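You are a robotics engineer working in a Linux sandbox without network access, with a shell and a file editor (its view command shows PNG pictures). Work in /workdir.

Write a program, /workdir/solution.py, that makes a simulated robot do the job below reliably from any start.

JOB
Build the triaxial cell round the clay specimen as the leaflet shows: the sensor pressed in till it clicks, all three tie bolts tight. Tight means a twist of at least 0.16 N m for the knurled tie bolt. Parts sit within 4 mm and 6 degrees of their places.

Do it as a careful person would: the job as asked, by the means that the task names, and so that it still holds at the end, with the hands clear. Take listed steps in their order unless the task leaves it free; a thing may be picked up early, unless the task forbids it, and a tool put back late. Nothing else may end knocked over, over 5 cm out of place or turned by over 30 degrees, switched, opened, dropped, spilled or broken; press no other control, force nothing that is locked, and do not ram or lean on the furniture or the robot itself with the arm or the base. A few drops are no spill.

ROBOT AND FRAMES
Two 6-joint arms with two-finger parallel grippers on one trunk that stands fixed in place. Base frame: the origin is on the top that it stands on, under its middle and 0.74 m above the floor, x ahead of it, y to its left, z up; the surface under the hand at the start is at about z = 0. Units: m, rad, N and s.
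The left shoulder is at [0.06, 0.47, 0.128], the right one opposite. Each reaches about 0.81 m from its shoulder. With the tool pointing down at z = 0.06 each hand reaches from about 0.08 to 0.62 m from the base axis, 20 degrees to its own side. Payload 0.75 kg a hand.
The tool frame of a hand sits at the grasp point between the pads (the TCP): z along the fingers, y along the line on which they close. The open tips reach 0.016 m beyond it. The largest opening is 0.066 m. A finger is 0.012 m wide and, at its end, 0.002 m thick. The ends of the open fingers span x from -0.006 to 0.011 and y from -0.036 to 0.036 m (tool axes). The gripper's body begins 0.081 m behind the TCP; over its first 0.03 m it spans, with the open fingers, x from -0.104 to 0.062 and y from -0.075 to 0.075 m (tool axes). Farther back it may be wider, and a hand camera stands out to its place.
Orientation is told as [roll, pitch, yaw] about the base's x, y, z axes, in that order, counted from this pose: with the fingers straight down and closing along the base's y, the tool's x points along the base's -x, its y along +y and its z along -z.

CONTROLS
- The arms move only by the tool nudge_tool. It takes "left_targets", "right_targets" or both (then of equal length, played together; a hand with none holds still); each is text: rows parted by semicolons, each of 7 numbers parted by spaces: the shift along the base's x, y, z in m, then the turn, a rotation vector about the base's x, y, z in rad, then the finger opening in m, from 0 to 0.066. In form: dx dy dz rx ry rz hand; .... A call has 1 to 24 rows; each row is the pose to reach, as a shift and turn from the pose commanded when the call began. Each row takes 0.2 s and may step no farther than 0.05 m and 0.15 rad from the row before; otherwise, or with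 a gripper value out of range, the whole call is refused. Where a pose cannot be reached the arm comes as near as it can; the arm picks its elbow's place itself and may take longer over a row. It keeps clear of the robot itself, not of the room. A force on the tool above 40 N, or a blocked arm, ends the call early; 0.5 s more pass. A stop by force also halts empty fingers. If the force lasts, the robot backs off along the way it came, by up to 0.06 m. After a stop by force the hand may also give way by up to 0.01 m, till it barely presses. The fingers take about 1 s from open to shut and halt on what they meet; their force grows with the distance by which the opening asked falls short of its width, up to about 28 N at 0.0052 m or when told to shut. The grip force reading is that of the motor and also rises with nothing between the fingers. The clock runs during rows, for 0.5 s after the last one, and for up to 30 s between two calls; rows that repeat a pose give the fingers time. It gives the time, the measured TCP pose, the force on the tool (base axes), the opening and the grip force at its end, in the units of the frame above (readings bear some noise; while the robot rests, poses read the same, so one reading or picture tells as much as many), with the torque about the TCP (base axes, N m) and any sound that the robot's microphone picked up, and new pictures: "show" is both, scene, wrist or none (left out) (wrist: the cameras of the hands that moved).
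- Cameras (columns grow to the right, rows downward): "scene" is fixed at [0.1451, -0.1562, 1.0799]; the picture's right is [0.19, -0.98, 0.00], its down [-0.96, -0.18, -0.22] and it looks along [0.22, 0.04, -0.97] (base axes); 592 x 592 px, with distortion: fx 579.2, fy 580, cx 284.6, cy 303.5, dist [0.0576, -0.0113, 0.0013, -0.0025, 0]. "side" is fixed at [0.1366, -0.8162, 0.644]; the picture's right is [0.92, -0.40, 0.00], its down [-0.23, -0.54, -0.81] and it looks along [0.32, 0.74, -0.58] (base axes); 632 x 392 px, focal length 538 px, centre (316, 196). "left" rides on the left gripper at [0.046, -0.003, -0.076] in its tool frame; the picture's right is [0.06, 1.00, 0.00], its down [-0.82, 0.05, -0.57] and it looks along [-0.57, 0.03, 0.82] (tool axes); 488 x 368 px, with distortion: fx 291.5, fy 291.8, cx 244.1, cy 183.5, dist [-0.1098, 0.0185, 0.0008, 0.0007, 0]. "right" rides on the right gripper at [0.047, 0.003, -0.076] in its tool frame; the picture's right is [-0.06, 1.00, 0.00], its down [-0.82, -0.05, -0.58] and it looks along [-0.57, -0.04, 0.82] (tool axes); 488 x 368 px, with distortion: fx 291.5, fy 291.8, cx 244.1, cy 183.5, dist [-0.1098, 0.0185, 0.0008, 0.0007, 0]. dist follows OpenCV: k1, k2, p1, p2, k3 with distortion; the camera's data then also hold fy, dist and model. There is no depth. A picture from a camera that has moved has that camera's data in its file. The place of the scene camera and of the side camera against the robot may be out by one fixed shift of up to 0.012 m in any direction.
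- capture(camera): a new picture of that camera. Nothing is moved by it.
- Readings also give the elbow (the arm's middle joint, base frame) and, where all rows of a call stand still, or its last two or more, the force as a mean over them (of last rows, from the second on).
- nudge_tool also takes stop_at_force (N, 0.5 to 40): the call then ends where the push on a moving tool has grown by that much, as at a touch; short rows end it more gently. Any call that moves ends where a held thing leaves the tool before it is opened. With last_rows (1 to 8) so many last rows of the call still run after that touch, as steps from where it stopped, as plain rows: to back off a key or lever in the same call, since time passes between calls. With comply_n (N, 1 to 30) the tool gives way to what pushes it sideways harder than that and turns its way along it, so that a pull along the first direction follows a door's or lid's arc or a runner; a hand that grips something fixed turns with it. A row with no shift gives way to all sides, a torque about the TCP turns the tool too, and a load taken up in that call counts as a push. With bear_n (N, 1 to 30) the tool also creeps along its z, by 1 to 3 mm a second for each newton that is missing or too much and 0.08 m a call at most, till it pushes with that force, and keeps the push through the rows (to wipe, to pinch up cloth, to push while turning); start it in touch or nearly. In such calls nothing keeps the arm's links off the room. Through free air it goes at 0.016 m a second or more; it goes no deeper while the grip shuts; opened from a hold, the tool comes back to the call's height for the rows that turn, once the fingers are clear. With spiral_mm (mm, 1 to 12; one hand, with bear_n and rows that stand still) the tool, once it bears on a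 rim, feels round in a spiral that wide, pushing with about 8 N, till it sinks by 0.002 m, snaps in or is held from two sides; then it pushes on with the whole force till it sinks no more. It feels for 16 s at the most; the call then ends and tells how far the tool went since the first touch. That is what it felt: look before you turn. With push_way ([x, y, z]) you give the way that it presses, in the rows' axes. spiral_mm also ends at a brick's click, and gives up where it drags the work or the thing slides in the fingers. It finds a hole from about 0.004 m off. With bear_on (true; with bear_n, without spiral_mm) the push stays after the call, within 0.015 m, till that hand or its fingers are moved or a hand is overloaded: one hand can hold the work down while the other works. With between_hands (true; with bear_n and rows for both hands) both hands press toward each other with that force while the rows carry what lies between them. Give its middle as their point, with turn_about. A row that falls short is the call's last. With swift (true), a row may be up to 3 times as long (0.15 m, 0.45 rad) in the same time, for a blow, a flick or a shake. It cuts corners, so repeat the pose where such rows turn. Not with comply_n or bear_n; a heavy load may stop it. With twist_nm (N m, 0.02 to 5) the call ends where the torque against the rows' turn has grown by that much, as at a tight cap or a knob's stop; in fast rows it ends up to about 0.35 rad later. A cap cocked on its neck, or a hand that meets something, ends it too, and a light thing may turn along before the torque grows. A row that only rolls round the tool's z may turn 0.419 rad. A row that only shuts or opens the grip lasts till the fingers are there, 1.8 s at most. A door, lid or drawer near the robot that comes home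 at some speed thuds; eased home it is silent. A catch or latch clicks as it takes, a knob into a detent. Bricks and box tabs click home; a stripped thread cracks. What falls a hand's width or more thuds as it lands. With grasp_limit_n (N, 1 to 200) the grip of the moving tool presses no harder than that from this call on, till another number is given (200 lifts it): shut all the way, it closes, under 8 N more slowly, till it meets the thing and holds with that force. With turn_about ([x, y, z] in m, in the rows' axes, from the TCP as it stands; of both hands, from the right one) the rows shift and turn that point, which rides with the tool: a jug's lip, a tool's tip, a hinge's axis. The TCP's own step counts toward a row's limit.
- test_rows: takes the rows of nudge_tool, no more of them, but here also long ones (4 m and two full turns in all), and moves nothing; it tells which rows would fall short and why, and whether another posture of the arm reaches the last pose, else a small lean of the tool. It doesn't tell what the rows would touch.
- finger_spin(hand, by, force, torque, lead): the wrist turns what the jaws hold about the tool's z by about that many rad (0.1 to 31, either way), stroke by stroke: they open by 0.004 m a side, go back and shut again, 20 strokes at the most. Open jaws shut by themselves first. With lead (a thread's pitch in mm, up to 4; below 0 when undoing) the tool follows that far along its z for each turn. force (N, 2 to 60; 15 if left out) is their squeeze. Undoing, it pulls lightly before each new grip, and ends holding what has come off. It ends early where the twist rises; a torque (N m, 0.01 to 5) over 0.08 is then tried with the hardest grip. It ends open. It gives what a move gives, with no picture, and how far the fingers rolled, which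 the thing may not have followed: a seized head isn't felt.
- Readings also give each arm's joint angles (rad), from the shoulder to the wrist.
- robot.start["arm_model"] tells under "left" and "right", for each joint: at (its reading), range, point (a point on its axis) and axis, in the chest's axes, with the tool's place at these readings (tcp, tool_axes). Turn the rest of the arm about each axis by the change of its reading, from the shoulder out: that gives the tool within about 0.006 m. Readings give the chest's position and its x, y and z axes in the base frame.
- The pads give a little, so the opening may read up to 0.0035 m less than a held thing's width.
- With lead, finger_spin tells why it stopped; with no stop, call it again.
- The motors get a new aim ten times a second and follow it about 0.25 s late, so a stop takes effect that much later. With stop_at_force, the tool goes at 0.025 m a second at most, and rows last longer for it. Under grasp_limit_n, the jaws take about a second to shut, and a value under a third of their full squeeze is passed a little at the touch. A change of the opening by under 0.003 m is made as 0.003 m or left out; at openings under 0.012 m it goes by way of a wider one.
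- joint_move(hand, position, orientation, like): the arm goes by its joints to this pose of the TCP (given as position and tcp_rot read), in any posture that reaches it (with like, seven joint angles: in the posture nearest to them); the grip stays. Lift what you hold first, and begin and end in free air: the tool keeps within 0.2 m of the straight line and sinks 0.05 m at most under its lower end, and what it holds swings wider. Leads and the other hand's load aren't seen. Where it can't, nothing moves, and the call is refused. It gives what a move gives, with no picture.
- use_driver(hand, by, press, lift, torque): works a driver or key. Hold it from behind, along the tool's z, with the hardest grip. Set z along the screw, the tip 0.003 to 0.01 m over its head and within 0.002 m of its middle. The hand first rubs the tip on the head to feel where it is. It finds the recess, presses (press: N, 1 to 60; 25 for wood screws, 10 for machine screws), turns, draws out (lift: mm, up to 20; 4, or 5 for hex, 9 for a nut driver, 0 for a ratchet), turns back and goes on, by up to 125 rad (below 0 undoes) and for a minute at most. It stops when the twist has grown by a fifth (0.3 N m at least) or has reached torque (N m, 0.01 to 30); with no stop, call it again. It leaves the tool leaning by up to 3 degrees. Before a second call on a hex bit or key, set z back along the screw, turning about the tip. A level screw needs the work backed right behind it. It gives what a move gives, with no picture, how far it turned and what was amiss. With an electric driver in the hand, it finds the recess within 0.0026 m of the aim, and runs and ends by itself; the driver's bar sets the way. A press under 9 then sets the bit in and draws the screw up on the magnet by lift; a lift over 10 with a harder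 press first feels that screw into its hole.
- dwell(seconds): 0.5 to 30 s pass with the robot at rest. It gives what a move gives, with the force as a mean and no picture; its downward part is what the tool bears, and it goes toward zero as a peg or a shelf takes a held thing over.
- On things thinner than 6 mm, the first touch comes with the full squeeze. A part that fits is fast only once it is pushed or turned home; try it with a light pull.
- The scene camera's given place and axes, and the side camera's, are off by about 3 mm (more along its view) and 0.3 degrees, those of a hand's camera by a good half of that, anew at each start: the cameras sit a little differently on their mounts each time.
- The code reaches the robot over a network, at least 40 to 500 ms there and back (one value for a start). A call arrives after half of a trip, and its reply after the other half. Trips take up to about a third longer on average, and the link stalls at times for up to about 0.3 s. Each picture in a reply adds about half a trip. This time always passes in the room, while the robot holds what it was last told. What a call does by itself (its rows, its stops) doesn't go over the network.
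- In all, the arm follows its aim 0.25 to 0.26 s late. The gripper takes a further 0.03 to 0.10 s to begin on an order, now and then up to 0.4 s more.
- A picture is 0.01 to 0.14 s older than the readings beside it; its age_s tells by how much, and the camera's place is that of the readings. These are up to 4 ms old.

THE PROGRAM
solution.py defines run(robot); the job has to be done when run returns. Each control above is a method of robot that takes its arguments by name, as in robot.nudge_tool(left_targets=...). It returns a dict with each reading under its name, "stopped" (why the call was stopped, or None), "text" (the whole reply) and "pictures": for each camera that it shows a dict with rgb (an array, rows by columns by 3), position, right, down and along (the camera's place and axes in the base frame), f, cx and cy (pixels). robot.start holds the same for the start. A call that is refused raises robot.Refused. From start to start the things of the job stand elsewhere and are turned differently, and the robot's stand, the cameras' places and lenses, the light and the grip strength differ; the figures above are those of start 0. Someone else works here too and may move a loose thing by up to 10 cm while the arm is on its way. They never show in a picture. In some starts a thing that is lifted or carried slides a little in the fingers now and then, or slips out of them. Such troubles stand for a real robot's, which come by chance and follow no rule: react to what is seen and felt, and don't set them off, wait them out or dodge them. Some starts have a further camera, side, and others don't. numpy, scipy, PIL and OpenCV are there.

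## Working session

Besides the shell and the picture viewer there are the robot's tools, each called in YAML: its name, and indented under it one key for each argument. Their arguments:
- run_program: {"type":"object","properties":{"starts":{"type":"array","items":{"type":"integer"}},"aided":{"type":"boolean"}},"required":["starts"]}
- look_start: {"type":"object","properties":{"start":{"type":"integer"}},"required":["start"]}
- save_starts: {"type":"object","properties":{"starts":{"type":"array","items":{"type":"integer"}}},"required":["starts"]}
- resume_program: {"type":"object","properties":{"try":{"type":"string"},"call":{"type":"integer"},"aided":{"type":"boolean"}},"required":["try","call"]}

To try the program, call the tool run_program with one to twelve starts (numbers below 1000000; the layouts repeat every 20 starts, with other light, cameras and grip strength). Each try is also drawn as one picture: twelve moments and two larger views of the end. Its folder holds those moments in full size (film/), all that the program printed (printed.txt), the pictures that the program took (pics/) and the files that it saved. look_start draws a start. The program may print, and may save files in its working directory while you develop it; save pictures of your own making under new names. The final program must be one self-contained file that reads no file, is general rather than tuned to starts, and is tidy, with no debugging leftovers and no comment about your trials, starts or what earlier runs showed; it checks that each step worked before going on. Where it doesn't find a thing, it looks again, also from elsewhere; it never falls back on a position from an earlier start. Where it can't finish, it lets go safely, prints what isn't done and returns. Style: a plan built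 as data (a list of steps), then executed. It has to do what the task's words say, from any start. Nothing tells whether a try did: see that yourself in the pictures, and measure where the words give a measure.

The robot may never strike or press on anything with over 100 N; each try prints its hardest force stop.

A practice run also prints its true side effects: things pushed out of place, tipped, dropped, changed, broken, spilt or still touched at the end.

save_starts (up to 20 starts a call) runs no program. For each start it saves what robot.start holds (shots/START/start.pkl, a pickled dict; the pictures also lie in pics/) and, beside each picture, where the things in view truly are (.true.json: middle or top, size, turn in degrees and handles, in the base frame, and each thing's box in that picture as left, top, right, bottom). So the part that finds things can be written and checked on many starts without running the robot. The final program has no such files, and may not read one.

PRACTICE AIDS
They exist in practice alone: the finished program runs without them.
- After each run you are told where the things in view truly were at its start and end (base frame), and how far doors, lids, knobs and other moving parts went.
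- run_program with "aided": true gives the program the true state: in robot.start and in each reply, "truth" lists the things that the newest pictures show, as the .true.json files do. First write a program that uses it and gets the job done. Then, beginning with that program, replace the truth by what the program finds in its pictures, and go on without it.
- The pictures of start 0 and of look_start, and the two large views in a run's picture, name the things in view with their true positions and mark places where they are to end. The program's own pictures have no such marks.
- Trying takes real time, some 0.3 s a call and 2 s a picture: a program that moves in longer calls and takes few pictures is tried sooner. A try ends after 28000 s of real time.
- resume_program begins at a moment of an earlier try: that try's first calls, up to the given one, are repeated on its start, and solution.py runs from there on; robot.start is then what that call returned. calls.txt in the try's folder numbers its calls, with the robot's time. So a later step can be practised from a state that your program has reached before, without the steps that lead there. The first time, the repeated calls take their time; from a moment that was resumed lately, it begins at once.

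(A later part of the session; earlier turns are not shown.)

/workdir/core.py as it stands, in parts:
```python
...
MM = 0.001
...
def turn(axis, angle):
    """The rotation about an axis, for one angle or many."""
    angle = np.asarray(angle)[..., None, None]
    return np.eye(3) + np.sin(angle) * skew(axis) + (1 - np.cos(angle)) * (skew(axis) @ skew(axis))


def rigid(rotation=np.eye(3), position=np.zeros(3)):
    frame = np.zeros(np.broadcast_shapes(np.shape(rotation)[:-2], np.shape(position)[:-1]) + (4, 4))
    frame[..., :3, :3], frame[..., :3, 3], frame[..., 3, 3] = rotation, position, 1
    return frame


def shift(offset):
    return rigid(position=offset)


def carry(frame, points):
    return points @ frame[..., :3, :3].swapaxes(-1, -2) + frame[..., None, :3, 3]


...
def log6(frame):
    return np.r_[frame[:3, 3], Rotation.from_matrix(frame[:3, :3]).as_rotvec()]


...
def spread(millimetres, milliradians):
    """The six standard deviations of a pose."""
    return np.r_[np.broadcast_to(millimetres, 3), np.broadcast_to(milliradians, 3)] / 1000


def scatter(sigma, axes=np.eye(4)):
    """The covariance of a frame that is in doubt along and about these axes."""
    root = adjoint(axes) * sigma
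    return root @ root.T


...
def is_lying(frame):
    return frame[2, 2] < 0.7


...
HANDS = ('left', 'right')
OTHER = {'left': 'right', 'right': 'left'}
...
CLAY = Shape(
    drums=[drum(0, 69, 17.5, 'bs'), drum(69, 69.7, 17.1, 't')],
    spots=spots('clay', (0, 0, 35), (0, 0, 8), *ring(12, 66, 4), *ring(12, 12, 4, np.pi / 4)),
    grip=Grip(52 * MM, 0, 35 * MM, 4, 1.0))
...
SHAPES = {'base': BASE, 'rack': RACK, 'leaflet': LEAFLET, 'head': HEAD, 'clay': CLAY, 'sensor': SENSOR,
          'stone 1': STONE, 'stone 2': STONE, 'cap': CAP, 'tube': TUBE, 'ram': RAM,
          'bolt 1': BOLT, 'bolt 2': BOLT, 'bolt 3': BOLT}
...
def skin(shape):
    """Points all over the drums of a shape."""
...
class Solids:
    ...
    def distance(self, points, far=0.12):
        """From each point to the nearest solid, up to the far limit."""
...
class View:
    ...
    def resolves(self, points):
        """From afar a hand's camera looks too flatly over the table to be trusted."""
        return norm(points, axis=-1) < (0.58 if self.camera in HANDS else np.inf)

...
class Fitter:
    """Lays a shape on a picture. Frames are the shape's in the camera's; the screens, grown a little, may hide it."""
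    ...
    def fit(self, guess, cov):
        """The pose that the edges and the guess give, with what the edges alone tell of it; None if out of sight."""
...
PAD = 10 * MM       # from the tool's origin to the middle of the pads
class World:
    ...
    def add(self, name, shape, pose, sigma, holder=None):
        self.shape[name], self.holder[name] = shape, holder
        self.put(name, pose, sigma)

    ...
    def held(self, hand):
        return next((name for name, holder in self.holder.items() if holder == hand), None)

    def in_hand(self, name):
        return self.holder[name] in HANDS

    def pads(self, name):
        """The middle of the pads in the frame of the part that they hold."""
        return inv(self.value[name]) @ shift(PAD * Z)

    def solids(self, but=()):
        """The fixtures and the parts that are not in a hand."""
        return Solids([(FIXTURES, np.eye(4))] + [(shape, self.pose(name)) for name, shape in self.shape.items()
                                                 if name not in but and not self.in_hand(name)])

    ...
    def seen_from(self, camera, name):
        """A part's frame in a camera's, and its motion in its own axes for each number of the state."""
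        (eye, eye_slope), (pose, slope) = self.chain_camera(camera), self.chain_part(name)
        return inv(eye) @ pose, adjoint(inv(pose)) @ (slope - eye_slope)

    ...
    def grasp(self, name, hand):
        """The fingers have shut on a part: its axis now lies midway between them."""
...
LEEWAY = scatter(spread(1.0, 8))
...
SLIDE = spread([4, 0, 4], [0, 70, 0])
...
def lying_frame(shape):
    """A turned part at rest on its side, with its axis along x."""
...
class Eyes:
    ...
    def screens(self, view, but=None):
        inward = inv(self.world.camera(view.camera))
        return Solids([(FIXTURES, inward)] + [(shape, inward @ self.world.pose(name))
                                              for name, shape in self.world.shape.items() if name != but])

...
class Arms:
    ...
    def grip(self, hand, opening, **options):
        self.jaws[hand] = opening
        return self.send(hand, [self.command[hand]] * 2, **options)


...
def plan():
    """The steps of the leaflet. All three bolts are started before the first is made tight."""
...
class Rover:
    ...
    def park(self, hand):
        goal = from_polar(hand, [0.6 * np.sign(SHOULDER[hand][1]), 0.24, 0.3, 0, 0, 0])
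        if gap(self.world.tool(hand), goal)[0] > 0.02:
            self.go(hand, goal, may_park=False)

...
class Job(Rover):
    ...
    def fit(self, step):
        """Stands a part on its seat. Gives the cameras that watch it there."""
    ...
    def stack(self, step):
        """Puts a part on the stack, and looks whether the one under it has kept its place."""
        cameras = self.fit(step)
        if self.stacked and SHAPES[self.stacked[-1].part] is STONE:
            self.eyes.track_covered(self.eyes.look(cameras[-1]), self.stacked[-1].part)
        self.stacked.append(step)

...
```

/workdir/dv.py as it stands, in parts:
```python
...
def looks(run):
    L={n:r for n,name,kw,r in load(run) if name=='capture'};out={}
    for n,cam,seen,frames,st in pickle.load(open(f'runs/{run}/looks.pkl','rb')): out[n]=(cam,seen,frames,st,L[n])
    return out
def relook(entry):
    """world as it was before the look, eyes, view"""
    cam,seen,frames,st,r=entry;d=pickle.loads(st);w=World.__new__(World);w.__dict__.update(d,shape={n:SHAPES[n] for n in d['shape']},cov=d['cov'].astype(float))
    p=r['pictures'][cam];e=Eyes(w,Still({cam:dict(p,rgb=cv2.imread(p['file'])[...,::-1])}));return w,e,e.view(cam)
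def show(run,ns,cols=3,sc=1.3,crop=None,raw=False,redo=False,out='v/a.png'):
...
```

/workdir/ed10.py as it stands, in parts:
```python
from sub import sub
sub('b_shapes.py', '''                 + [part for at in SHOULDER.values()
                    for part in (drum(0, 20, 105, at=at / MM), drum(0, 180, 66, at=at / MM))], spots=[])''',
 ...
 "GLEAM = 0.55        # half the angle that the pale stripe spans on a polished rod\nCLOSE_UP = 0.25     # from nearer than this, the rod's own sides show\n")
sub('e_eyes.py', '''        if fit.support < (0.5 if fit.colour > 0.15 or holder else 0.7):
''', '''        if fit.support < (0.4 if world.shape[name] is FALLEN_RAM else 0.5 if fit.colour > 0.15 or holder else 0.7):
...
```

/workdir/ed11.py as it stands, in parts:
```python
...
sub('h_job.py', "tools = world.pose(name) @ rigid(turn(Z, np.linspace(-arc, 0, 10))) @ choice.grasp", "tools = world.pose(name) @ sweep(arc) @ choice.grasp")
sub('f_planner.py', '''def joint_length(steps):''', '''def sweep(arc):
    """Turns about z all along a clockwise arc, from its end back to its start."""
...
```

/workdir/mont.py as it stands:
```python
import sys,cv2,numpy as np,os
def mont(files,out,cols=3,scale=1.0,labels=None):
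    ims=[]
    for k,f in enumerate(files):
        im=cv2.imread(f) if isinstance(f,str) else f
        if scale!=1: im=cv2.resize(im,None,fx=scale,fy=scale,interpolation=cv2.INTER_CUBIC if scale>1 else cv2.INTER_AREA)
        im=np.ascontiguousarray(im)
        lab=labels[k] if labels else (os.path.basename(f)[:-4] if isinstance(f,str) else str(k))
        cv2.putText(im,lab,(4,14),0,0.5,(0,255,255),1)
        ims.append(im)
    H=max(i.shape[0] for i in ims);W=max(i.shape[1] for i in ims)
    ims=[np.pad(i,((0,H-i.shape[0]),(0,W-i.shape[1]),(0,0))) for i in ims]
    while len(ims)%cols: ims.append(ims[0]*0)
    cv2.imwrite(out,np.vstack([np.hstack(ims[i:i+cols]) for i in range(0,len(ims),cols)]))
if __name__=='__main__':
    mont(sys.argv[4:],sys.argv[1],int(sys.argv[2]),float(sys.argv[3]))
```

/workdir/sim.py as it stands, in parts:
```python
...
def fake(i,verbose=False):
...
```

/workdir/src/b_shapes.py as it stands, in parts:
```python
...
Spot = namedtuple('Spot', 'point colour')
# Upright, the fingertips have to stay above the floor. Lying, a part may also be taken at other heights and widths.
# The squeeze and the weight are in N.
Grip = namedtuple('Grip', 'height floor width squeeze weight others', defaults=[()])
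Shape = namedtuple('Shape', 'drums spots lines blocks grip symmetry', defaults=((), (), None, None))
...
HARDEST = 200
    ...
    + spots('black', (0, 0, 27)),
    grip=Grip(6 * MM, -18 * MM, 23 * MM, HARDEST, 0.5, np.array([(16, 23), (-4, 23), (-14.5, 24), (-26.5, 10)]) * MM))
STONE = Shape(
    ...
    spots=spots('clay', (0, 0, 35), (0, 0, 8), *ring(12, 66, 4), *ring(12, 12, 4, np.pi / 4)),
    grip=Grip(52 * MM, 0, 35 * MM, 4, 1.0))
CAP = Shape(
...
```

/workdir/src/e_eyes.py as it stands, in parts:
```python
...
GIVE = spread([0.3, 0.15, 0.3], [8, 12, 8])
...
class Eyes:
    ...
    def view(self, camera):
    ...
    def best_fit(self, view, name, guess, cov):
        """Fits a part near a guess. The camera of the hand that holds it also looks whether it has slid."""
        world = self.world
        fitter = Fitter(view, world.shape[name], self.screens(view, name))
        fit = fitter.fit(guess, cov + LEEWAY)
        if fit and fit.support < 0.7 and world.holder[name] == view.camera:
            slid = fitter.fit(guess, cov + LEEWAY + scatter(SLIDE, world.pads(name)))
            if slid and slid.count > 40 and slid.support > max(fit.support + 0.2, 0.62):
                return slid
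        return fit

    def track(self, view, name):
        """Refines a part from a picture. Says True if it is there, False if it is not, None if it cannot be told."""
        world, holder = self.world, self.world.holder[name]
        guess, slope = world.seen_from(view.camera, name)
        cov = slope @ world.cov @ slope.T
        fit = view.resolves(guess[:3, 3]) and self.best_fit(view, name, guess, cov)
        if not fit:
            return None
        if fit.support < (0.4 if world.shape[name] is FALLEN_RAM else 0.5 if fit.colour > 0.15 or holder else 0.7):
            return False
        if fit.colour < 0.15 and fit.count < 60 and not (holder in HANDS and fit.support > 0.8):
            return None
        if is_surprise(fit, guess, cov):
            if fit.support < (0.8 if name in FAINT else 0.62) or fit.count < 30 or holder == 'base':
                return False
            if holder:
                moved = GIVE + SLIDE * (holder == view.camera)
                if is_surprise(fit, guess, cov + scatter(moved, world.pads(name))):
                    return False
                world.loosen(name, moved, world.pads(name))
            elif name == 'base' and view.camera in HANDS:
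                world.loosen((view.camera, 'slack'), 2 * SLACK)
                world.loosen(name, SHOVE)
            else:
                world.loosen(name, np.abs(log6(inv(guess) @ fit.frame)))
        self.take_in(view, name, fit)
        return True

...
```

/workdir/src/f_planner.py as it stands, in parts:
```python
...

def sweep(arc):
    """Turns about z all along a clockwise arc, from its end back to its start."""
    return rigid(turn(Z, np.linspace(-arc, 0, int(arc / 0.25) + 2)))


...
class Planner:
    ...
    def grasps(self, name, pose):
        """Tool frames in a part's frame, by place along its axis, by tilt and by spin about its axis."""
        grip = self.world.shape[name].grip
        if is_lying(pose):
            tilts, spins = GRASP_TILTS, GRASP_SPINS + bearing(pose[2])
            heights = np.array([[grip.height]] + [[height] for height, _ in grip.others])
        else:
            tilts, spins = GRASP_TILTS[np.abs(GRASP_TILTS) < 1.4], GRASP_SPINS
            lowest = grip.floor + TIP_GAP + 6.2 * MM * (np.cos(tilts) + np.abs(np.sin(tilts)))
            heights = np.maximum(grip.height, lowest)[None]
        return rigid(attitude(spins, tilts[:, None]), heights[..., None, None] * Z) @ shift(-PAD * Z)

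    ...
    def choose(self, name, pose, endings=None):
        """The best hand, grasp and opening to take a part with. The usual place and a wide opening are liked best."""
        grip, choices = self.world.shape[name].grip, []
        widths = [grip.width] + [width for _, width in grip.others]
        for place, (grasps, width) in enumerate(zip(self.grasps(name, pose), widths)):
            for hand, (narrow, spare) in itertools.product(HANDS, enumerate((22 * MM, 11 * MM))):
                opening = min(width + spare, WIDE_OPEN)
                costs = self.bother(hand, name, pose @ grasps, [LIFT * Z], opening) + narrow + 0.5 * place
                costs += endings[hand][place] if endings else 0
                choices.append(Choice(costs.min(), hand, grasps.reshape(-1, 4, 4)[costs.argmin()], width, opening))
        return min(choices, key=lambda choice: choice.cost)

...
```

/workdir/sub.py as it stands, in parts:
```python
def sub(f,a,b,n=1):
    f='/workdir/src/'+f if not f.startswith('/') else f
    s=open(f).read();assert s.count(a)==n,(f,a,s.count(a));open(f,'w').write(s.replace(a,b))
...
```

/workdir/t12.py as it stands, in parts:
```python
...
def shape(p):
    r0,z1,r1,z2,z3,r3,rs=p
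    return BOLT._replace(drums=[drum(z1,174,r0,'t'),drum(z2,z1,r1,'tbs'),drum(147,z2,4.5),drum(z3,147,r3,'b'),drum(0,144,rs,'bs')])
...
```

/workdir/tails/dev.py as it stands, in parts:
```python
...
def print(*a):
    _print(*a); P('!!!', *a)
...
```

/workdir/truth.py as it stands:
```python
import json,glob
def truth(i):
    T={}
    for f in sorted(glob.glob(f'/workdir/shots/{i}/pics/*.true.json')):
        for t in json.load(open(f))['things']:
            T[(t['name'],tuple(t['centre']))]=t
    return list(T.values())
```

```bash
cd /workdir && cat t45.py sim.py mk build.py; cat src/d_world.py
```

```text
from dv import *
K=looks('037_start721')
for n in [397,402,403,405,406,410,411,415,420,425,426,428,429,433,436,440,443,456,460]:
    w,e,v=relook(K[n]);name='tube'
    g,slope=w.seen_from(v.camera,name);cov=slope@w.cov@slope.T
    F=Fitter(v,TUBE,e.screens(v,name));out=[]
    for lab,gg,c in [('plain',g,cov+LEEWAY),('slide',g,cov+LEEWAY+scatter(SLIDE,w.pads(name)))]+[(f'z{z}',g@shift(z*MM*Z),cov+LEEWAY+scatter(spread([1,0,2.5],[0,20,0]),w.pads(name))) for z in(-7,-14,7)]:
        f=F.fit(gg,c)
        out.append(lab+(' -' if not f else ' s%.2f n%d dz%.0f'%(f.support,f.count,log6(inv(g)@f.frame)[2]*1e3)))
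    print(n,v.camera[0],' | '.join(out))
"""offline kinematic run of the whole plan: sim.py layouts..."""
from dv import *
import sys,types
def fake(i,verbose=False):
    st=pickle.load(open(f'shots/{i}/start.pkl','rb'));job=Job(types.SimpleNamespace(start=st));w,arms=job.world,job.arms
    TP=true_poses(truth(i));job.miss=[n for n in SHAPES if n not in TP];job.out=[];job.rows=0;job.lowest=9
    for n,M in TP.items(): w.add(n,SHAPES[n],M,spread(.01,.01))
    def drive(hand,readings,free=True):
        job.rows+=len(readings)+7;job.lowest=min(job.lowest,readings[:,2].min()-STRETCHED)
        if arms.jaws[hand]: w.opening[hand]=arms.jaws[hand]
        if job.step.work=='start' and job.pull: job.pull=False;return
        ob=job.planner.balls(OTHER[hand]);mb=job.planner.balls(hand,w.tools_at(hand,readings));d=(cdist(mb[0],ob[0])-mb[1][:,None]-ob[1]).min()*1000
        if d<24: job.out.append('NEAR%.0f'%d)
        w.angles[hand]=readings[-1]
    arms.drive=drive;job.pull=False
    c=arms.circle
    def circle(hand,axis,grasp,angle,*a,**k):
        if angle<0 and job.turned[job.step.part]==0: job.out.append('arc%.1f'%-angle)
        r=c(hand,axis,grasp,angle,*a,**k);job.pull=angle<0 and job.step.work=='start'
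        if angle<0 and job.step.work=='tighten':
            v=w.value[job.step.part].copy();v[2,3]=max(v[2,3]+angle*THREAD_LEAD,job.step.seat[2,3]);w.value[job.step.part]=v;job.rows+=25
        return r
    arms.circle=circle
    def grip(hand,opening,**k):
        arms.jaws[hand]=opening;w.opening[hand]=opening or job.width
    arms.grip=grip
    def push(hand,f,p): arms.heard='snap'
    arms.push=push
    job.eyes.look=lambda cam:types.SimpleNamespace(seen={n:True for n in SHAPES})
    job.eyes.track_covered=lambda *a:None
    r=job.reach_for
    def reach(name,choice):
        job.out.append('%s%.1f/o%.0f/t%.0f'%(choice.hand[0].upper(),choice.cost,(choice.opening)*1000,np.degrees(to_polar(choice.hand,w.pose(name)@choice.grasp)[4])));r(name,choice)
    job.reach_for=reach
    l=job.lend_eye
    def lend(*a):
        r=l(*a)
        if len(r)<2: job.out.append('NOEYE')
        return r
    job.lend_eye=lend
    rt=job.planner.route
    def route(hand,goal,margin=WAY_MARGIN):
        if margin<WAY_MARGIN: job.out.append('NARROW')
        return rt(hand,goal,margin)
    job.planner.route=route
    return job
if __name__=='__main__':
  for i in map(int,sys.argv[1:]):
    job=fake(i);t=time.time();job.step=plan()[0]
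    for h in HANDS: job.park(h)
    for s in plan()[:int(os.environ.get('N',99))]:
        job.step=s;job.out.append('|'+s.part[:2])
        if s.part in job.miss:
            job.world.add(s.part,SHAPES[s.part],(job.world.value['head'] if s.on=='head' else np.eye(4))@s.seat,spread(.01,.01),'base');job.out.append('?');continue
        try: job.works[s.work](s)
        except Trouble as e:
            job.out.append('TROUBLE '+str(e));break
    else:
        for h in HANDS: job.park(h)
    print(i,'cpu%.0f rows%.0fs bend%.2f'%(time.time()-t,job.rows*.2,job.lowest),' '.join(job.out),flush=True)
#!/bin/bash
# ./mk "dict(...)" [tail]
echo "CFG = ${1:-dict()}" > tails/cfg.py; python3 build.py tails/log.py tails/cfg.py tails/dev.py $2
"""build.py [dev-tail.py]: joins src/* into solution.py"""
import sys,glob
src=''.join(open(f).read() for f in sorted(glob.glob('/workdir/src/[a-z]_*.py')))
open('/workdir/core.py','w').write(src)
for f in sys.argv[1:]: src+='\n\n'+open(f).read()
open('/workdir/solution.py','w').write(src)
compile(src,'solution.py','exec')


# ---------------------------------------------------------------- the filter

SLACK = spread(0.6, 2.0)
PAD = 10 * MM       # from the tool's origin to the middle of the pads


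class World:
    """What is known of the parts and of the robot's errors: named blocks of six numbers, filtered."""

    def __init__(self, start):
        self.value, self.block, self.cov = {}, {}, np.zeros((0, 0))
        self.shape, self.holder = {}, {}
        self.angles, self.opening, self.lens_as_read = {}, {}, {}
        for hand in HANDS:
            tool = read_tool(start, hand)
            self.lens_as_read[hand] = inv(tool) @ read_camera(start['pictures'][hand])
            self.angles[hand] = read_angles(start, hand, [tool])
            self.opening[hand] = start[f'{hand}_opening']
            self.put((hand, 'mount'), shift(SHOULDER[hand]), spread(6, 6))
            self.put((hand, 'joints'), np.zeros(6), np.array([12, 10, 10, 40, 30, 45]) / 1000)
            self.put((hand, 'slack'), np.eye(4), SLACK)
            self.put((hand, 'lens'), self.lens_as_read[hand], spread(1.5, 4))
        self.put('scene', read_camera(start['pictures']['scene']), spread(7, 5))

    def put(self, name, value, sigma):
        """Starts a block afresh."""
        if name not in self.block:
            self.block[name] = slice(len(self.cov), len(self.cov) + 6)
            self.cov = np.pad(self.cov, (0, 6))
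        self.value[name] = value
        self.cov[self.block[name]] = self.cov[:, self.block[name]] = 0
        self.loosen(name, sigma)

    def loosen(self, name, sigma, axes=np.eye(4)):
        self.cov[self.block[name], self.block[name]] += scatter(sigma, axes)

    def add(self, name, shape, pose, sigma, holder=None):
        self.shape[name], self.holder[name] = shape, holder
        self.put(name, pose, sigma)

    def forget(self, name):
        self.shape.pop(name, None)
        self.holder[name] = None

    def note_angles(self, hand, angles):
        """Takes in a reading; the farther the arm has gone, the more of its slack is new."""
        kept = np.exp(-norm(angles - self.angles[hand]) / 0.4) * 0.93
        name = hand, 'slack'
        self.value[name] = exp6(kept * log6(self.value[name]))
        self.cov[self.block[name]] *= kept
        self.cov[:, self.block[name]] *= kept
        self.loosen(name, SLACK * np.sqrt(1 - kept ** 2))
        self.angles[hand] = angles

    def chain(self, name, parent=None):
        """The frame of a block on top of its parent, and its motion for each number of the state."""
        frame, slope = parent or (np.eye(4), np.zeros((6, len(self.cov))))
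        frame, slope = frame @ self.value[name], slope.copy()
        slope[:, self.block[name]] += adjoint(frame)
        return frame, slope

    def chain_tool(self, hand):
        mount, slope = self.chain((hand, 'mount'))
        tool, motions = forward(self.angles[hand] + self.value[hand, 'joints'])
        slope[:, self.block[hand, 'joints']] = adjoint(mount) @ motions
        return self.chain((hand, 'slack'), (mount @ tool, slope))

    def chain_camera(self, camera):
        return self.chain((camera, 'lens'), self.chain_tool(camera)) if camera in HANDS else self.chain(camera)

    def chain_holder(self, holder):
        return holder and (self.chain_tool(holder) if holder in HANDS else self.chain_part(holder))

    def chain_part(self, name):
        return self.chain(name, self.chain_holder(self.holder[name]))

    def tool(self, hand):
        return self.chain_tool(hand)[0]

    def camera(self, camera):
        return self.chain_camera(camera)[0]

    def pose(self, name):
        return self.chain_part(name)[0]

    def held(self, hand):
        return next((name for name, holder in self.holder.items() if holder == hand), None)

    def in_hand(self, name):
        return self.holder[name] in HANDS

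    def pads(self, name):
        """The middle of the pads in the frame of the part that they hold."""
        return inv(self.value[name]) @ shift(PAD * Z)

    def solids(self, but=()):
        """The fixtures and the parts that are not in a hand."""
        return Solids([(FIXTURES, np.eye(4))] + [(shape, self.pose(name)) for name, shape in self.shape.items()
                                                 if name not in but and not self.in_hand(name)])

    def angles_for(self, hand, tools):
        """The joint readings at which the tool truly has these frames."""
        nominal = inv(self.value[hand, 'mount']) @ tools @ inv(self.value[hand, 'slack'])
        return inverse(nominal) - self.value[hand, 'joints']

    def tools_at(self, hand, readings):
        nominal = np.array([forward(angles + self.value[hand, 'joints'])[0] for angles in readings])
        return self.value[hand, 'mount'] @ nominal @ self.value[hand, 'slack']

    def seen_from(self, camera, name):
        """A part's frame in a camera's, and its motion in its own axes for each number of the state."""
        (eye, eye_slope), (pose, slope) = self.chain_camera(camera), self.chain_part(name)
        return inv(eye) @ pose, adjoint(inv(pose)) @ (slope - eye_slope)

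    def hand_over(self, name, holder):
        """From now on the part rides with this hand or this other part, or with nothing."""
        pose, slope = self.chain_part(name)
        parent, parent_slope = self.chain_holder(holder) or (np.eye(4), 0)
        change = np.eye(len(self.cov))
        change[self.block[name]] = adjoint(inv(pose)) @ (slope - parent_slope)
        self.cov = change @ self.cov @ change.T
        self.value[name], self.holder[name] = inv(parent) @ pose, holder

    def grasp(self, name, hand):
        """The fingers have shut on a part: its axis now lies midway between them."""
        self.hand_over(name, hand)
        self.shape[name] = SHAPES[name]
        self.loosen(name, spread([1, 1, 0.4], [12, 12, 8]))
        points = self.shape[name].grip.height * Z + [[0, 0, 0], [0, 0, 0.03]]

        def miss_and_slope():
            across = self.value[name][1, :3]
            slope = np.zeros((2, len(self.cov)))
            slope[:, self.block[name]] = np.c_[[across] * 2, np.cross(points, across)]
            return -carry(self.value[name], points)[:, 1], slope
        self.update(miss_and_slope, np.diag(np.array([0.25, 0.6]) ** -2) / MM ** 2)

    def update(self, miss_and_slope, weight, pull=0):
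        """An iterated Kalman update. The function gives what the state misses a measurement by, and its slope."""
        before, step = dict(self.value), np.zeros(len(self.cov))
        for _ in range(2):
            miss, slope = miss_and_slope()
            gain = self.cov @ slope.T @ inv(weight @ slope @ self.cov @ slope.T + np.eye(len(miss)))
            step = gain @ (weight @ (miss + slope @ step) + pull)
            for name, value in before.items():
                part = step[self.block[name]]
                self.value[name] = value + part if value.ndim == 1 else value @ exp6(part)
        self.cov -= gain @ weight @ slope @ self.cov
        self.cov = (self.cov + self.cov.T) / 2
```

```bash
cd /workdir && cat dv.py sub.py && ls runs | tail -80 && ls runs/037_start721 | head -20 && nproc
```

```text
"""offline helpers"""
import os;os.environ['OPENBLAS_NUM_THREADS']='1'
from core import *
import core,pickle,time,json,glob
from mont import mont
from truth import truth
np.set_printoptions(precision=1,suppress=True,linewidth=200)
NM={'triaxial cell base':'base','porous stone':'stone','clay specimen':'clay','loading cap':'cap','clear tube':'tube','head plate':'head','loading ram':'ram','pressure sensor':'sensor','knurled tie bolt':'bolt','bolt rack':'rack','leaflet':'leaflet'}
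def true_poses(Tr):
    out={};cnt={}
    for t in Tr:
        if t['name'] not in NM: continue
        k=NM[t['name']];R=turn(Z,np.radians(t['yaw']));p=np.array(t['centre'],float)
        if k=='sensor': R=R@turn(X,np.pi/2)
        else: p[2]=t['foot_top_z'][0]
        if k=='base': p=p+R@[0,.0265,0]
        if k=='rack': p=p+R@[0,.042,0]
        if k=='leaflet': p=p+R@[0,-.0965,0]
        if k in('stone','bolt'): cnt[k]=cnt.get(k,0)+1;k+=' %d'%cnt[k]
        out[k]=rigid(R,p)
    return out
def err(name,pose,TP):
    c=[(norm((pose-M)[:2,3]),M) for k,M in TP.items() if k.split()[0]==name.split()[0]]
    if not c: return np.full(4,np.nan)
    M=min(c,key=lambda c:c[0])[1];s=SHAPES[name].symmetry
    yaw=wrap(bearing(pose[:3,2])-bearing(M[:3,2])) if name=='sensor' else wrap(bearing(pose[:3,0])-bearing(M[:3,0]),2*np.pi/s) if s else 0
    return np.r_[(pose-M)[:3,3]*1000,np.degrees(yaw)]
def draw(view,world,sc=1,eyes=None):
    im=cv2.resize(view.rgb[...,::-1].astype(np.uint8),None,fx=sc,fy=sc,interpolation=cv2.INTER_CUBIC);e=eyes or Eyes(world,None)
    for n in world.shape:
        fr=world.seen_from(view.camera,n)[0];o=Fitter(view,world.shape[n],e.screens(view,n)).visible(fr)
        col={True:(0,255,0),False:(0,0,255),None:(255,0,255)}[getattr(view,'seen',{}).get(n,True)]
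        for u in view.project(carry(fr,o.points)): cv2.circle(im,tuple(np.round(((u+.5)*sc-.5)*16).astype(int)),10,col,-1,cv2.LINE_AA,4)
    return im
class Still:
    def __init__(s,pics): s.pics=pics
    def picture(s,c): return s.pics[c]
def load(run):
    L=pickle.load(open(f'runs/{run}/log.pkl','rb'));files=sorted(glob.glob(f'runs/{run}/pics/*.png'),key=lambda f:int(f.split('/')[-1].split('_')[0]));files=[f for f in files if '/000_' not in f];k=0
    for n,name,kw,r in L:
        if name=='capture': r['pictures'][kw['camera']]['file']=files[k];assert kw['camera'] in files[k];k+=1
    return L
class Replay(Arms):
    """steps through a log up to each next capture"""
    def __init__(s,run):
        s.L=load(run);s.start=s.reply=s.L[0][3];s.world=World(s.start);s.robot=s;s.k=0
    def next(s):
        while s.k+1<len(s.L):
            s.k+=1;n,name,kw,r=s.L[s.k]
            if name=='capture': return kw['camera']
            if 'left_position' in r: s.take_in(r)
    def capture(s,camera):
        r=s.L[s.k][3];p=r['pictures'][camera];return {'pictures':{camera:dict(p,rgb=cv2.imread(p['file'])[...,::-1])}}
SW=[r.split('/')[1] for r in sorted(glob.glob('runs/01[01]_*'))]
def rel(w,TP,thr=1.2):
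    N=[n for n in w.shape if n not in SCENERY];E=np.array([err(n,w.pose(n),TP) for n in N]);P=np.array([w.pose(n)[:2,3]*1000 for n in N]);ok=np.isfinite(E[:,0])&(norm(E[:,:2]-np.nanmedian(E[:,:2],0),axis=1)<12)
    A=np.zeros((len(N),2,3));A[:,0,0]=A[:,1,1]=1;A[:,0,2]=-P[:,1];A[:,1,2]=P[:,0];x=np.linalg.lstsq(A[ok].reshape(-1,3),E[ok,:2].ravel(),rcond=None)[0];R=E[:,:2]-A@x
    return 'rms %.2f '%np.sqrt((R[ok]**2).mean())+' '.join('%s(%.0f %.0f)'%(n,*r) for n,r in zip(N,R) if not norm(r)<thr*1.4)+' yaw '+' '.join('%s %.1f'%(n[:2],e[3]-np.degrees(x[2])) for n,e in zip(N,E) if n in('base','head','sensor'))
def looks(run):
    L={n:r for n,name,kw,r in load(run) if name=='capture'};out={}
    for n,cam,seen,frames,st in pickle.load(open(f'runs/{run}/looks.pkl','rb')): out[n]=(cam,seen,frames,st,L[n])
    return out
def relook(entry):
    """world as it was before the look, eyes, view"""
    cam,seen,frames,st,r=entry;d=pickle.loads(st);w=World.__new__(World);w.__dict__.update(d,shape={n:SHAPES[n] for n in d['shape']},cov=d['cov'].astype(float))
    p=r['pictures'][cam];e=Eyes(w,Still({cam:dict(p,rgb=cv2.imread(p['file'])[...,::-1])}));return w,e,e.view(cam)
def show(run,ns,cols=3,sc=1.3,crop=None,raw=False,redo=False,out='v/a.png'):
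    K=looks(run);ims=[];ns=[n for n in ns if n in K]
    for n in ns:
        cam,seen,frames,st,r=K[n];w,e,v=relook(K[n])
        if redo: v=e.look(cam);frames={k:w.seen_from(cam,k)[0] for k in w.shape};seen=v.seen
        im=cv2.resize(v.rgb[...,::-1].astype(np.uint8),None,fx=sc,fy=sc,interpolation=cv2.INTER_CUBIC)
        for k,fr in frames.items():
            if raw or k not in w.shape or k in SCENERY: continue
            o=Fitter(v,SHAPES[k],e.screens(v,k)).visible(fr);col={True:(0,255,0),False:(0,0,255),None:(255,0,255)}[seen.get(k)]
            for u in v.project(carry(fr,o.points)): cv2.circle(im,tuple(np.round(((u+.5)*sc-.5)*16).astype(int)),9,col,-1,cv2.LINE_AA,4)
        if crop:
            k,z,size=crop;u=v.project(carry(frames[k],np.array([z if np.ndim(z) else [0,0,z]])*MM))[0];im=cv2.getRectSubPix(im,(int(size*sc),)*2,tuple(map(float,(u+.5)*sc-.5)))
        ims.append(im)
    mont(ims,out,cols,1,[f'{n} {K[n][0]}' for n in ns])
def moves(run,state=None):
    """per nudge: hand, q before, commanded angles of each row, q after, kwargs, reply"""
    L=pickle.load(open(f'runs/{run}/log.pkl','rb'));last=L[0][3];cmd={h:read_tool(last,h) for h in HANDS};out=[]
    if state: cmd=pickle.load(open('runs/'+state,'rb'))[2]['command']
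    ang=lambda r,h:read_angles(r,h,[read_tool(r,h)])
    for n,name,kw,r in L[1:]:
        if 'left_position' not in r: continue
        if name=='joint_move': cmd[kw['hand']]=read_tool({'x_position':kw['position'],'x_tcp_rot':kw['orientation']},'x')
        if name=='nudge_tool':
            h='left' if 'left_targets' in kw else 'right';R=np.array([x.split() for x in kw[h+'_targets'].split(';')],float)
            F=rigid(Rotation.from_rotvec(R[:,3:6]).as_matrix()@cmd[h][:3,:3],cmd[h][:3,3]+R[:,:3]);cmd[h]=F[-1]
            if r['stopped'] or 'out of reach' in r['text']: cmd[h]=read_tool(r,h)
            out.append((n,h,ang(last,h),inverse(shift(-SHOULDER[h])@F),ang(r,h),kw,r))
        last=r
    return out
def sub(f,a,b,n=1):
    f='/workdir/src/'+f if not f.startswith('/') else f
    s=open(f).read();assert s.count(a)==n,(f,a,s.count(a));open(f,'w').write(s.replace(a,b))
def cut(f,a,b,new):
    """replace from a up to (not including) b"""
    f='/workdir/src/'+f if not f.startswith('/') else f
    s=open(f).read();assert s.count(a)==1,(f,a,s.count(a));i=s.index(a);j=s.index(b,i) if b else len(s);open(f,'w').write(s[:i]+new+s[j:])
030_start423
030_start424
030_start425
030_start428
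030_start431
030_start432
030_start433
030_start435
031_start500
031_start501
031_start502
031_start503
031_start505
031_start506
031_start508
031_start509
031_start513
031_start514
031_start517
031_start519
032_start520
032_start522
032_start523
032_start524
032_start529
032_start532
032_start535
032_start539
033_start600
033_start601
033_start602
033_start604
033_start606
033_start607
033_start610
033_start611
033_start612
033_start615
033_start616
033_start619
034_start524
034_start600
034_start604
034_start615
034_start620
034_start621
034_start622
034_start624
034_start626
034_start639
034_start640
034_start644
035_start700
035_start702
035_start703
035_start704
035_start705
035_start708
035_start709
035_start713
035_start714
035_start717
035_start718
035_start719
036_start524
036_start702
036_start704
036_start721
036_start726
036_start727
036_start731
036_start735
037_start524
037_start702
037_start704
037_start721
037_start726
037_start727
037_start731
037_start735
calls.txt
dev.txt
film
film.png
log.pkl
looks.pkl
pics
printed.txt
solution.py
state_143.pkl
state_186.pkl
state_315.pkl
state_347.pkl
state_383.pkl
state_481.pkl
state_51.pkl
2
```

```bash
cd /workdir && cat > t46.py <<'E'
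from dv import *
import sys
for run in sys.argv[1:]:
    try: K=looks(run)
    except Exception as ex: print(run,'ERR',ex);continue
    tot=low=0
    for n,(cam,seen,frames,st,r) in K.items():
        if cam=='scene': continue
        d=pickle.loads(st);held=[k for k,h in d['holder'].items() if h==OTHER[cam]]
        if not held: continue
        name=held[0];w,e,v=relook(K[n]);tot+=1
        g,slope=w.seen_from(cam,name);cov=slope@w.cov@slope.T
        if not v.resolves(g[:3,3]): continue
        F=Fitter(v,w.shape[name],e.screens(v,name));f=F.fit(g,cov+LEEWAY)
        if f and f.support<0.7:
            low+=1
            s=F.fit(g,cov+LEEWAY+scatter(SLIDE,w.pads(name)))
            if s and s.support>0.72 and s.support>f.support+0.15: print(run,n,cam[0],name,'plain %.2f n%d slid %.2f n%d'%(f.support,f.count,s.support,s.count),'d',log6(inv(g)@s.frame)*1e3,flush=True)
    print(run,'looks',tot,'low',low,flush=True)
E
(timeout 500 python3 t46.py $(ls runs | grep 037_) > v/o1.txt 2>&1 &) ; timeout 500 python3 t46.py $(ls runs | grep -E "034_|033_") > v/o2.txt 2>&1; cat v/o1.txt v/o2.txt
```

```text
037_start524 looks 75 low 7
037_start702 338 r tube plain 0.67 n79 slid 0.89 n79 d [ -1.7   3.4  -1.3 -12.8  -6.    0.1]
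037_start702 looks 40 low 2
037_start704 looks 64 low 5
037_start721 120 l sensor plain 0.50 n148 slid 0.79 n151 d [-0.5  0.2  0.1 -4.  93.2 -0.1]
037_start721 125 l sensor plain 0.64 n157 slid 0.83 n165 d [-0.1  0.   0.2 -3.7 81.8 -0.2]
037_start721 128 l sensor plain 0.62 n147 slid 0.80 n152 d [-0.2  0.5  0.1 -2.9 82.6 -0.3]
037_start721 403 r tube plain 0.63 n73 slid 0.89 n79 d [  1.3  -1.9 -13.5 -18.  -14.6   0.2]
037_start721 406 r tube plain 0.61 n79 slid 0.94 n83 d [  0.1  -1.  -12.  -13.5  -9.4   0.1]
037_start721 411 r tube plain 0.53 n121 slid 0.87 n129 d [ -0.7  -1.6 -12.2 -27.7  -1.3   0.4]
037_start721 416 r tube plain 0.53 n120 slid 0.86 n132 d [ -0.2  -2.2 -14.5 -19.3  -3.8   0.4]
037_start721 421 r tube plain 0.57 n120 slid 0.90 n131 d [ -0.1  -2.6 -12.9 -22.4  -2.4   0.5]
037_start721 looks 63 low 19
037_start726 looks 51 low 2
033_start600 ERR [Errno 2] No such file or directory: 'runs/033_start600/log.pkl'
033_start601 ERR [Errno 2] No such file or directory: 'runs/033_start601/log.pkl'
033_start602 ERR [Errno 2] No such file or directory: 'runs/033_start602/log.pkl'
033_start604 ERR [Errno 2] No such file or directory: 'runs/033_start604/log.pkl'
033_start606 ERR [Errno 2] No such file or directory: 'runs/033_start606/log.pkl'
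033_start607 ERR [Errno 2] No such file or directory: 'runs/033_start607/log.pkl'
033_start610 ERR [Errno 2] No such file or directory: 'runs/033_start610/log.pkl'
033_start611 ERR [Errno 2] No such file or directory: 'runs/033_start611/log.pkl'
033_start612 ERR [Errno 2] No such file or directory: 'runs/033_start612/log.pkl'
033_start615 ERR [Errno 2] No such file or directory: 'runs/033_start615/log.pkl'
033_start616 ERR [Errno 2] No such file or directory: 'runs/033_start616/log.pkl'
033_start619 ERR [Errno 2] No such file or directory: 'runs/033_start619/log.pkl'
034_start524 looks 34 low 3
034_start600 looks 27 low 0
034_start604 looks 22 low 7
034_start615 looks 23 low 0
034_start620 looks 28 low 1
034_start621 looks 27 low 0
034_start622 looks 29 low 0
034_start624 looks 23 low 1
034_start626 looks 31 low 1
034_start639 looks 29 low 2
034_start640 looks 26 low 2
034_start644 looks 21 low 0
```

```bash
cd /workdir && sleep 20; cat v/o1.txt | tail -5; python3 -c "
from dv import *
show('037_start721',[119,120,124,125,127,128],3,1.3)"; grep -n "" runs/037_start721/dev.txt | sed -n 1,40p | cut -c1-220
```

```text
037_start721 looks 63 low 19
037_start726 looks 51 low 2
037_start727 looks 75 low 2
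037_start731 looks 65 low 4
037_start735 looks 40 low 1
1:  3 move l 23 rows t=8 miss [ 0.5  0.3 -1.1] 
2:  6 move r 28 rows t=16 miss [-0.7  0.6  0.7] 
3:  9 move l 24 rows t=34 miss [ 1.4  0.  -0.5] 
4:  10 look left ok: be s1  
5:  11 move l 9 rows t=38 miss [ 1.3 -0.4  0.4] 
6:  12 look left ok: be s2 b1  
7:  13 move l 12 rows t=42 miss [-1.8 -0.5 -1.3] 
8:  14 look left ok: be cy s1 s2 cp  
9:  15 move l 6 rows t=45 miss [-0.2  1.5  2. ] 
10:  16 look left ok: be s1 s2  
11:  17 move l 10 rows t=49 miss [-0.2  1.4 -0.7] 
12:  18 look left ok: hd s1  
13:  19 move l 11 rows t=53 miss [-0.1  0.9  1.5] 
14:  20 look left ok: hd  
15:  22 move l 22 rows t=63 miss [-0.1 -1.5 -0.3] 
16:  23 look left ok: cy cp  
17:  24 move l 12 rows t=68 miss [-1.1 -0.7  0.9] 
18:  25 look left ok: be cy cp  
19:  27 move r 21 rows t=74 miss [-0.3  1.1  0. ] 
20:  28 look right ok: be cy s1 s2 cp b1  
21:  29 move r 14 rows t=79 miss [ 0.7 -0.8  0.4] 
22:  30 look right ok: be s1 s2  
23:  31 move r 10 rows t=84 miss [ 0.5  0.3 -0.3] 
24:  32 look right ok: be s1  
25:  33 move r 6 rows t=87 miss [ 0.3 -0.5  0.1] 
26:  34 look right ok: be sr s1 s2 b1  
27:  35 move r 10 rows t=91 miss [-0.8 -2.  -0.3] 
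28:  36 look right ok: sr b2 b3  
29:  37 move r 11 rows t=95 miss [ 1.2  0.5 -1.2] 
30:  38 look right ok: b3  
31:  40 move r 21 rows t=105 miss [-0.2  1.6  0.8] 
32:  41 look right ok: be cy  
33:  43 move l 29 rows t=113 miss [-0.8 -1.1  0.1] 
34:  44 move r 12 rows t=117 miss [-0.6  0.4  0.5] 
35:  45 look right ok: be cy cp  
36:  46 move r 17 rows t=136 miss [-2.2  2.1  0.2] 
37:  47 look right ok: sr b1 b2  
38:  49 move l 28 rows t=145 miss [0.8 0.4 0.2] 
39:  50 look left ok: be hd cy cp te  
40:STEP 0 press in sensor call 51 cpu 31 mem 256
```

View /workdir/v/a.png

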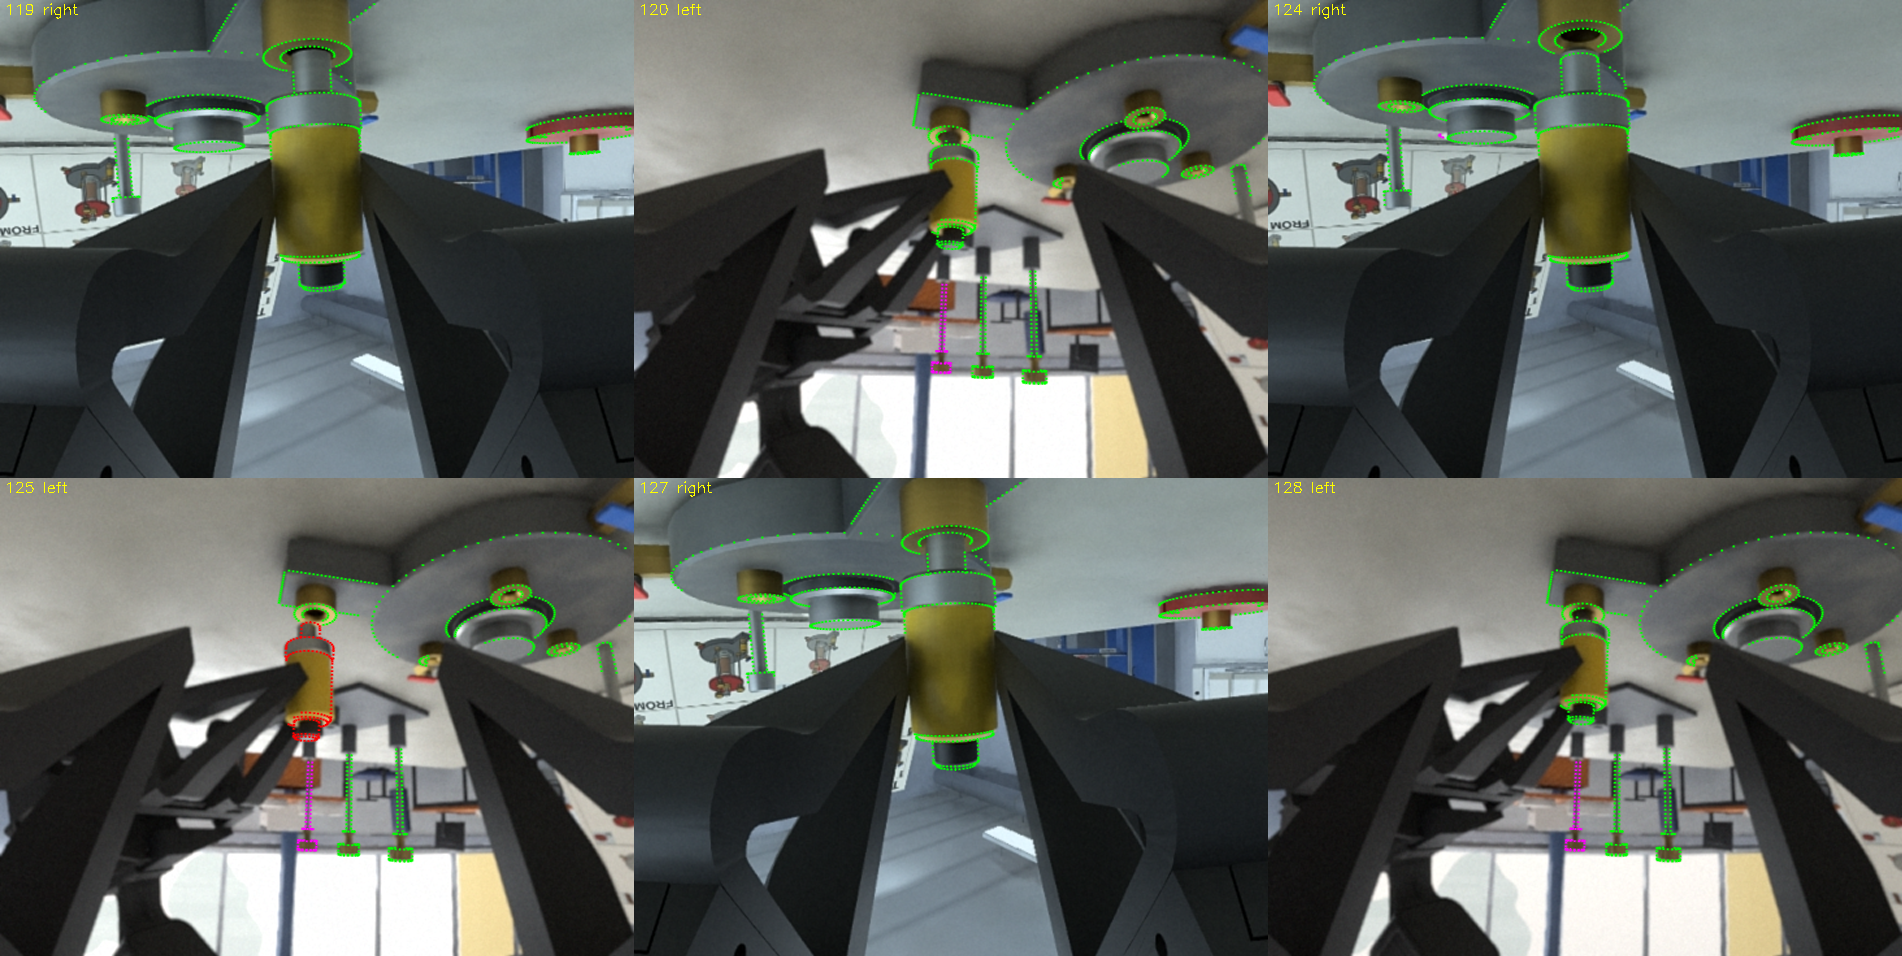

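```bash
cd /workdir && cp -r src old/src_037 && cat > ed13.py <<'E'
from sub import *
sub('b_shapes.py',"""# Upright, the fingertips have to stay above the floor. Lying, a part may also be taken at other heights and widths.
# The squeeze and the weight are in N.
Grip = namedtuple('Grip', 'height floor width squeeze weight others', defaults=[()])""",
"""# Upright, the fingertips have to stay above the floor. Lying, a part may be better taken at other places: pairs of a
# height and a width, the best first. The squeeze and the weight are in N.
Grip = namedtuple('Grip', 'height floor width squeeze weight lying', defaults=[()])""")
sub('b_shapes.py',"""    grip=Grip(6 * MM, -18 * MM, 23 * MM, HARDEST, 0.5, np.array([(16, 23), (-4, 23), (-14.5, 24), (-26.5, 10)]) * MM))""",
"""    grip=Grip(6 * MM, -18 * MM, 23 * MM, HARDEST, 0.5, [(6, 23), (16, 23), (-4, 23), (-14.5, 24), (-26.5, 10)]))""")
sub('b_shapes.py',"grip=Grip(52 * MM, 0, 35 * MM, 4, 1.0))","grip=Grip(52 * MM, 0, 35 * MM, 4, 1.0, [(37, 35), (45, 35), (52, 35)]))")
sub('f_planner.py',"""def sweep(arc):""","""def grip_places(grip, pose):
    \"\"\"The heights along its axis at which a resting part may be taken, and its widths there.\"\"\"
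    return np.array(grip.lying) * MM if grip.lying and is_lying(pose) else np.array([(grip.height, grip.width)])


def sweep(arc):""")
sub('f_planner.py',"heights = np.array([[grip.height]] + [[height] for height, _ in grip.others])","heights = grip_places(grip, pose)[:, :1]")
sub('f_planner.py',"""        grip, choices = self.world.shape[name].grip, []
        widths = [grip.width] + [width for _, width in grip.others]
""","""        widths, choices = grip_places(self.world.shape[name].grip, pose)[:, 1], []
""")
sub('f_planner.py',"The usual place and a wide opening are liked best.","The first place and a wide opening are liked best.")
sub('e_eyes.py',"""        \"\"\"Fits a part near a guess. The camera of the hand that holds it also looks whether it has slid.\"\"\"
        world = self.world
        fitter = Fitter(view, world.shape[name], self.screens(view, name))
        fit = fitter.fit(guess, cov + LEEWAY)
        if fit and fit.support < 0.7 and world.holder[name] == view.camera:
            slid = fitter.fit(guess, cov + LEEWAY + scatter(SLIDE, world.pads(name)))
            if slid and slid.count > 40 and slid.support > max(fit.support + 0.2, 0.62):
                return slid
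        return fit
""","""        \"\"\"Fits a part near a guess. If a held part fits badly there, it may have slid in the fingers.\"\"\"
        world = self.world
        fitter = Fitter(view, world.shape[name], self.screens(view, name))
        fit = fitter.fit(guess, cov + LEEWAY)
        if fit and fit.support < 0.7 and world.in_hand(name):
            slid = fitter.fit(guess, cov + LEEWAY + scatter(SLIDE, world.pads(name)))
            if slid and slid.support > fit.support + 0.2 and self.can_tell_slide(view, name, slid):
                return slid
        return fit

    def can_tell_slide(self, view, name, fit):
        \"\"\"The other hand's camera is farther away than the holding hand's, and needs a better fit for that.\"\"\"
        if view.camera == self.world.holder[name]:
            return fit.count > 40 and fit.support > 0.62
        return view.camera == OTHER.get(self.world.holder[name]) and fit.count > 60 and fit.support > 0.78
""")
sub('e_eyes.py',"moved = GIVE + SLIDE * (holder == view.camera)","moved = GIVE + SLIDE * (holder == view.camera or self.can_tell_slide(view, name, fit))")
E
python3 ed13.py && python3 build.py && grep -n "OTHER *=" src/*.py && cat > t47.py <<'E'
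from dv import *
K=looks('037_start721')
for n in [120,125,402,403,405,406,411,416]:
    w,e,v=relook(K[n]);name='tube' if n>200 else 'sensor';b=w.value[name].copy()
    r=e.track(v,name);print(n,v.camera,r,log6(inv(b)@w.value[name])*1e3)
E
python3 t47.py
```

```text
src/a_geometry.py:97:OTHER = {'left': 'right', 'right': 'left'}
120 left True [-0.5 -0.   0.  -2.6 92.2 -0.1]
125 left True [-0.2  0.  -0.1  2.9 41.4 -0. ]
402 left False [-0.  0.  0. -0. -0. -0.]
403 right True [  1.4  -1.8 -13.  -17.6 -14.4   0.1]
405 left False [-0. -0.  0.  0. -0.  0.]
406 right True [  0.2  -0.9 -11.9 -14.2  -8.9   0. ]
411 right True [ -0.8  -1.6 -11.9 -24.8  -3.1   0.3]
416 right True [  0.   -2.  -14.3 -19.3  -4.2   0. ]
```

```bash
cd /workdir && cat > t48.py <<'E'
from sim import *
rng=np.random.default_rng(1)
for i in map(int,sys.argv[1:]):
    job=fake(i);w=job.world;P=plan();job.step=P[0]
    for h in HANDS: job.park(h)
    for s in P[:2]:
        w.add(s.part,SHAPES[s.part],s.seat,spread(.01,.01),'base')
    p=w.pose('clay')[:3,3]
    for k in range(200):
        pose=rigid(turn(Z,rng.uniform(0,6.28)),p*(X+Y)+np.r_[rng.uniform(-.05,.05,2),0])@lying_frame(CLAY)
        if w.solids(['clay']).distance(carry(pose,skin(CLAY))).min()>.005: break
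    w.add('clay',CLAY,pose,spread(.01,.01));job.step=P[2];t=time.time()
    r=job.reach_for
    def reach(name,choice,r=r):
        job.out.append('h%.0f'%((choice.grasp@shift(PAD*Z))[2,3]*1000));r(name,choice)
    job.reach_for=reach
    try: job.stack(P[2])
    except Trouble as e: job.out.append('TROUBLE '+str(e))
    print(i,'cpu%.0f'%(time.time()-t),' '.join(job.out),flush=True)
E
(python3 t48.py 0 1 2 3 4 5 6 7 8 9 > v/o1.txt 2>&1 &); python3 t48.py 10 11 12 13 14 15 16 17 18 19; sleep 5; cat v/o1.txt
```

```text
10 cpu5 h37 L1.6/o57/t-37
11 cpu7 TROUBLE no hand can bring the clay to its place
12 cpu3 h37 R2.2/o57/t-22
13 cpu4 h37 R3.0/o57/t-15
14 cpu4 h37 L2.5/o57/t-15
15 cpu3 h37 L1.8/o57/t37
16 cpu3 h37 L1.8/o57/t37
17 cpu3 h37 R1.8/o57/t30
18 cpu4 h37 L2.6/o57/t37
19 cpu3 h37 L1.9/o57/t-22
0 cpu5 h37 L1.8/o57/t-37
1 cpu3 h37 L1.7/o57/t-37
2 cpu3 h37 R1.6/o57/t45
3 cpu14 h37 L0.9/o57/t30 h37 R2.0/o57/t-23
4 cpu3 h37 L1.7/o57/t37
5 cpu3 h37 L1.7/o57/t45
6 cpu2 h37 L1.6/o57/t-37
```

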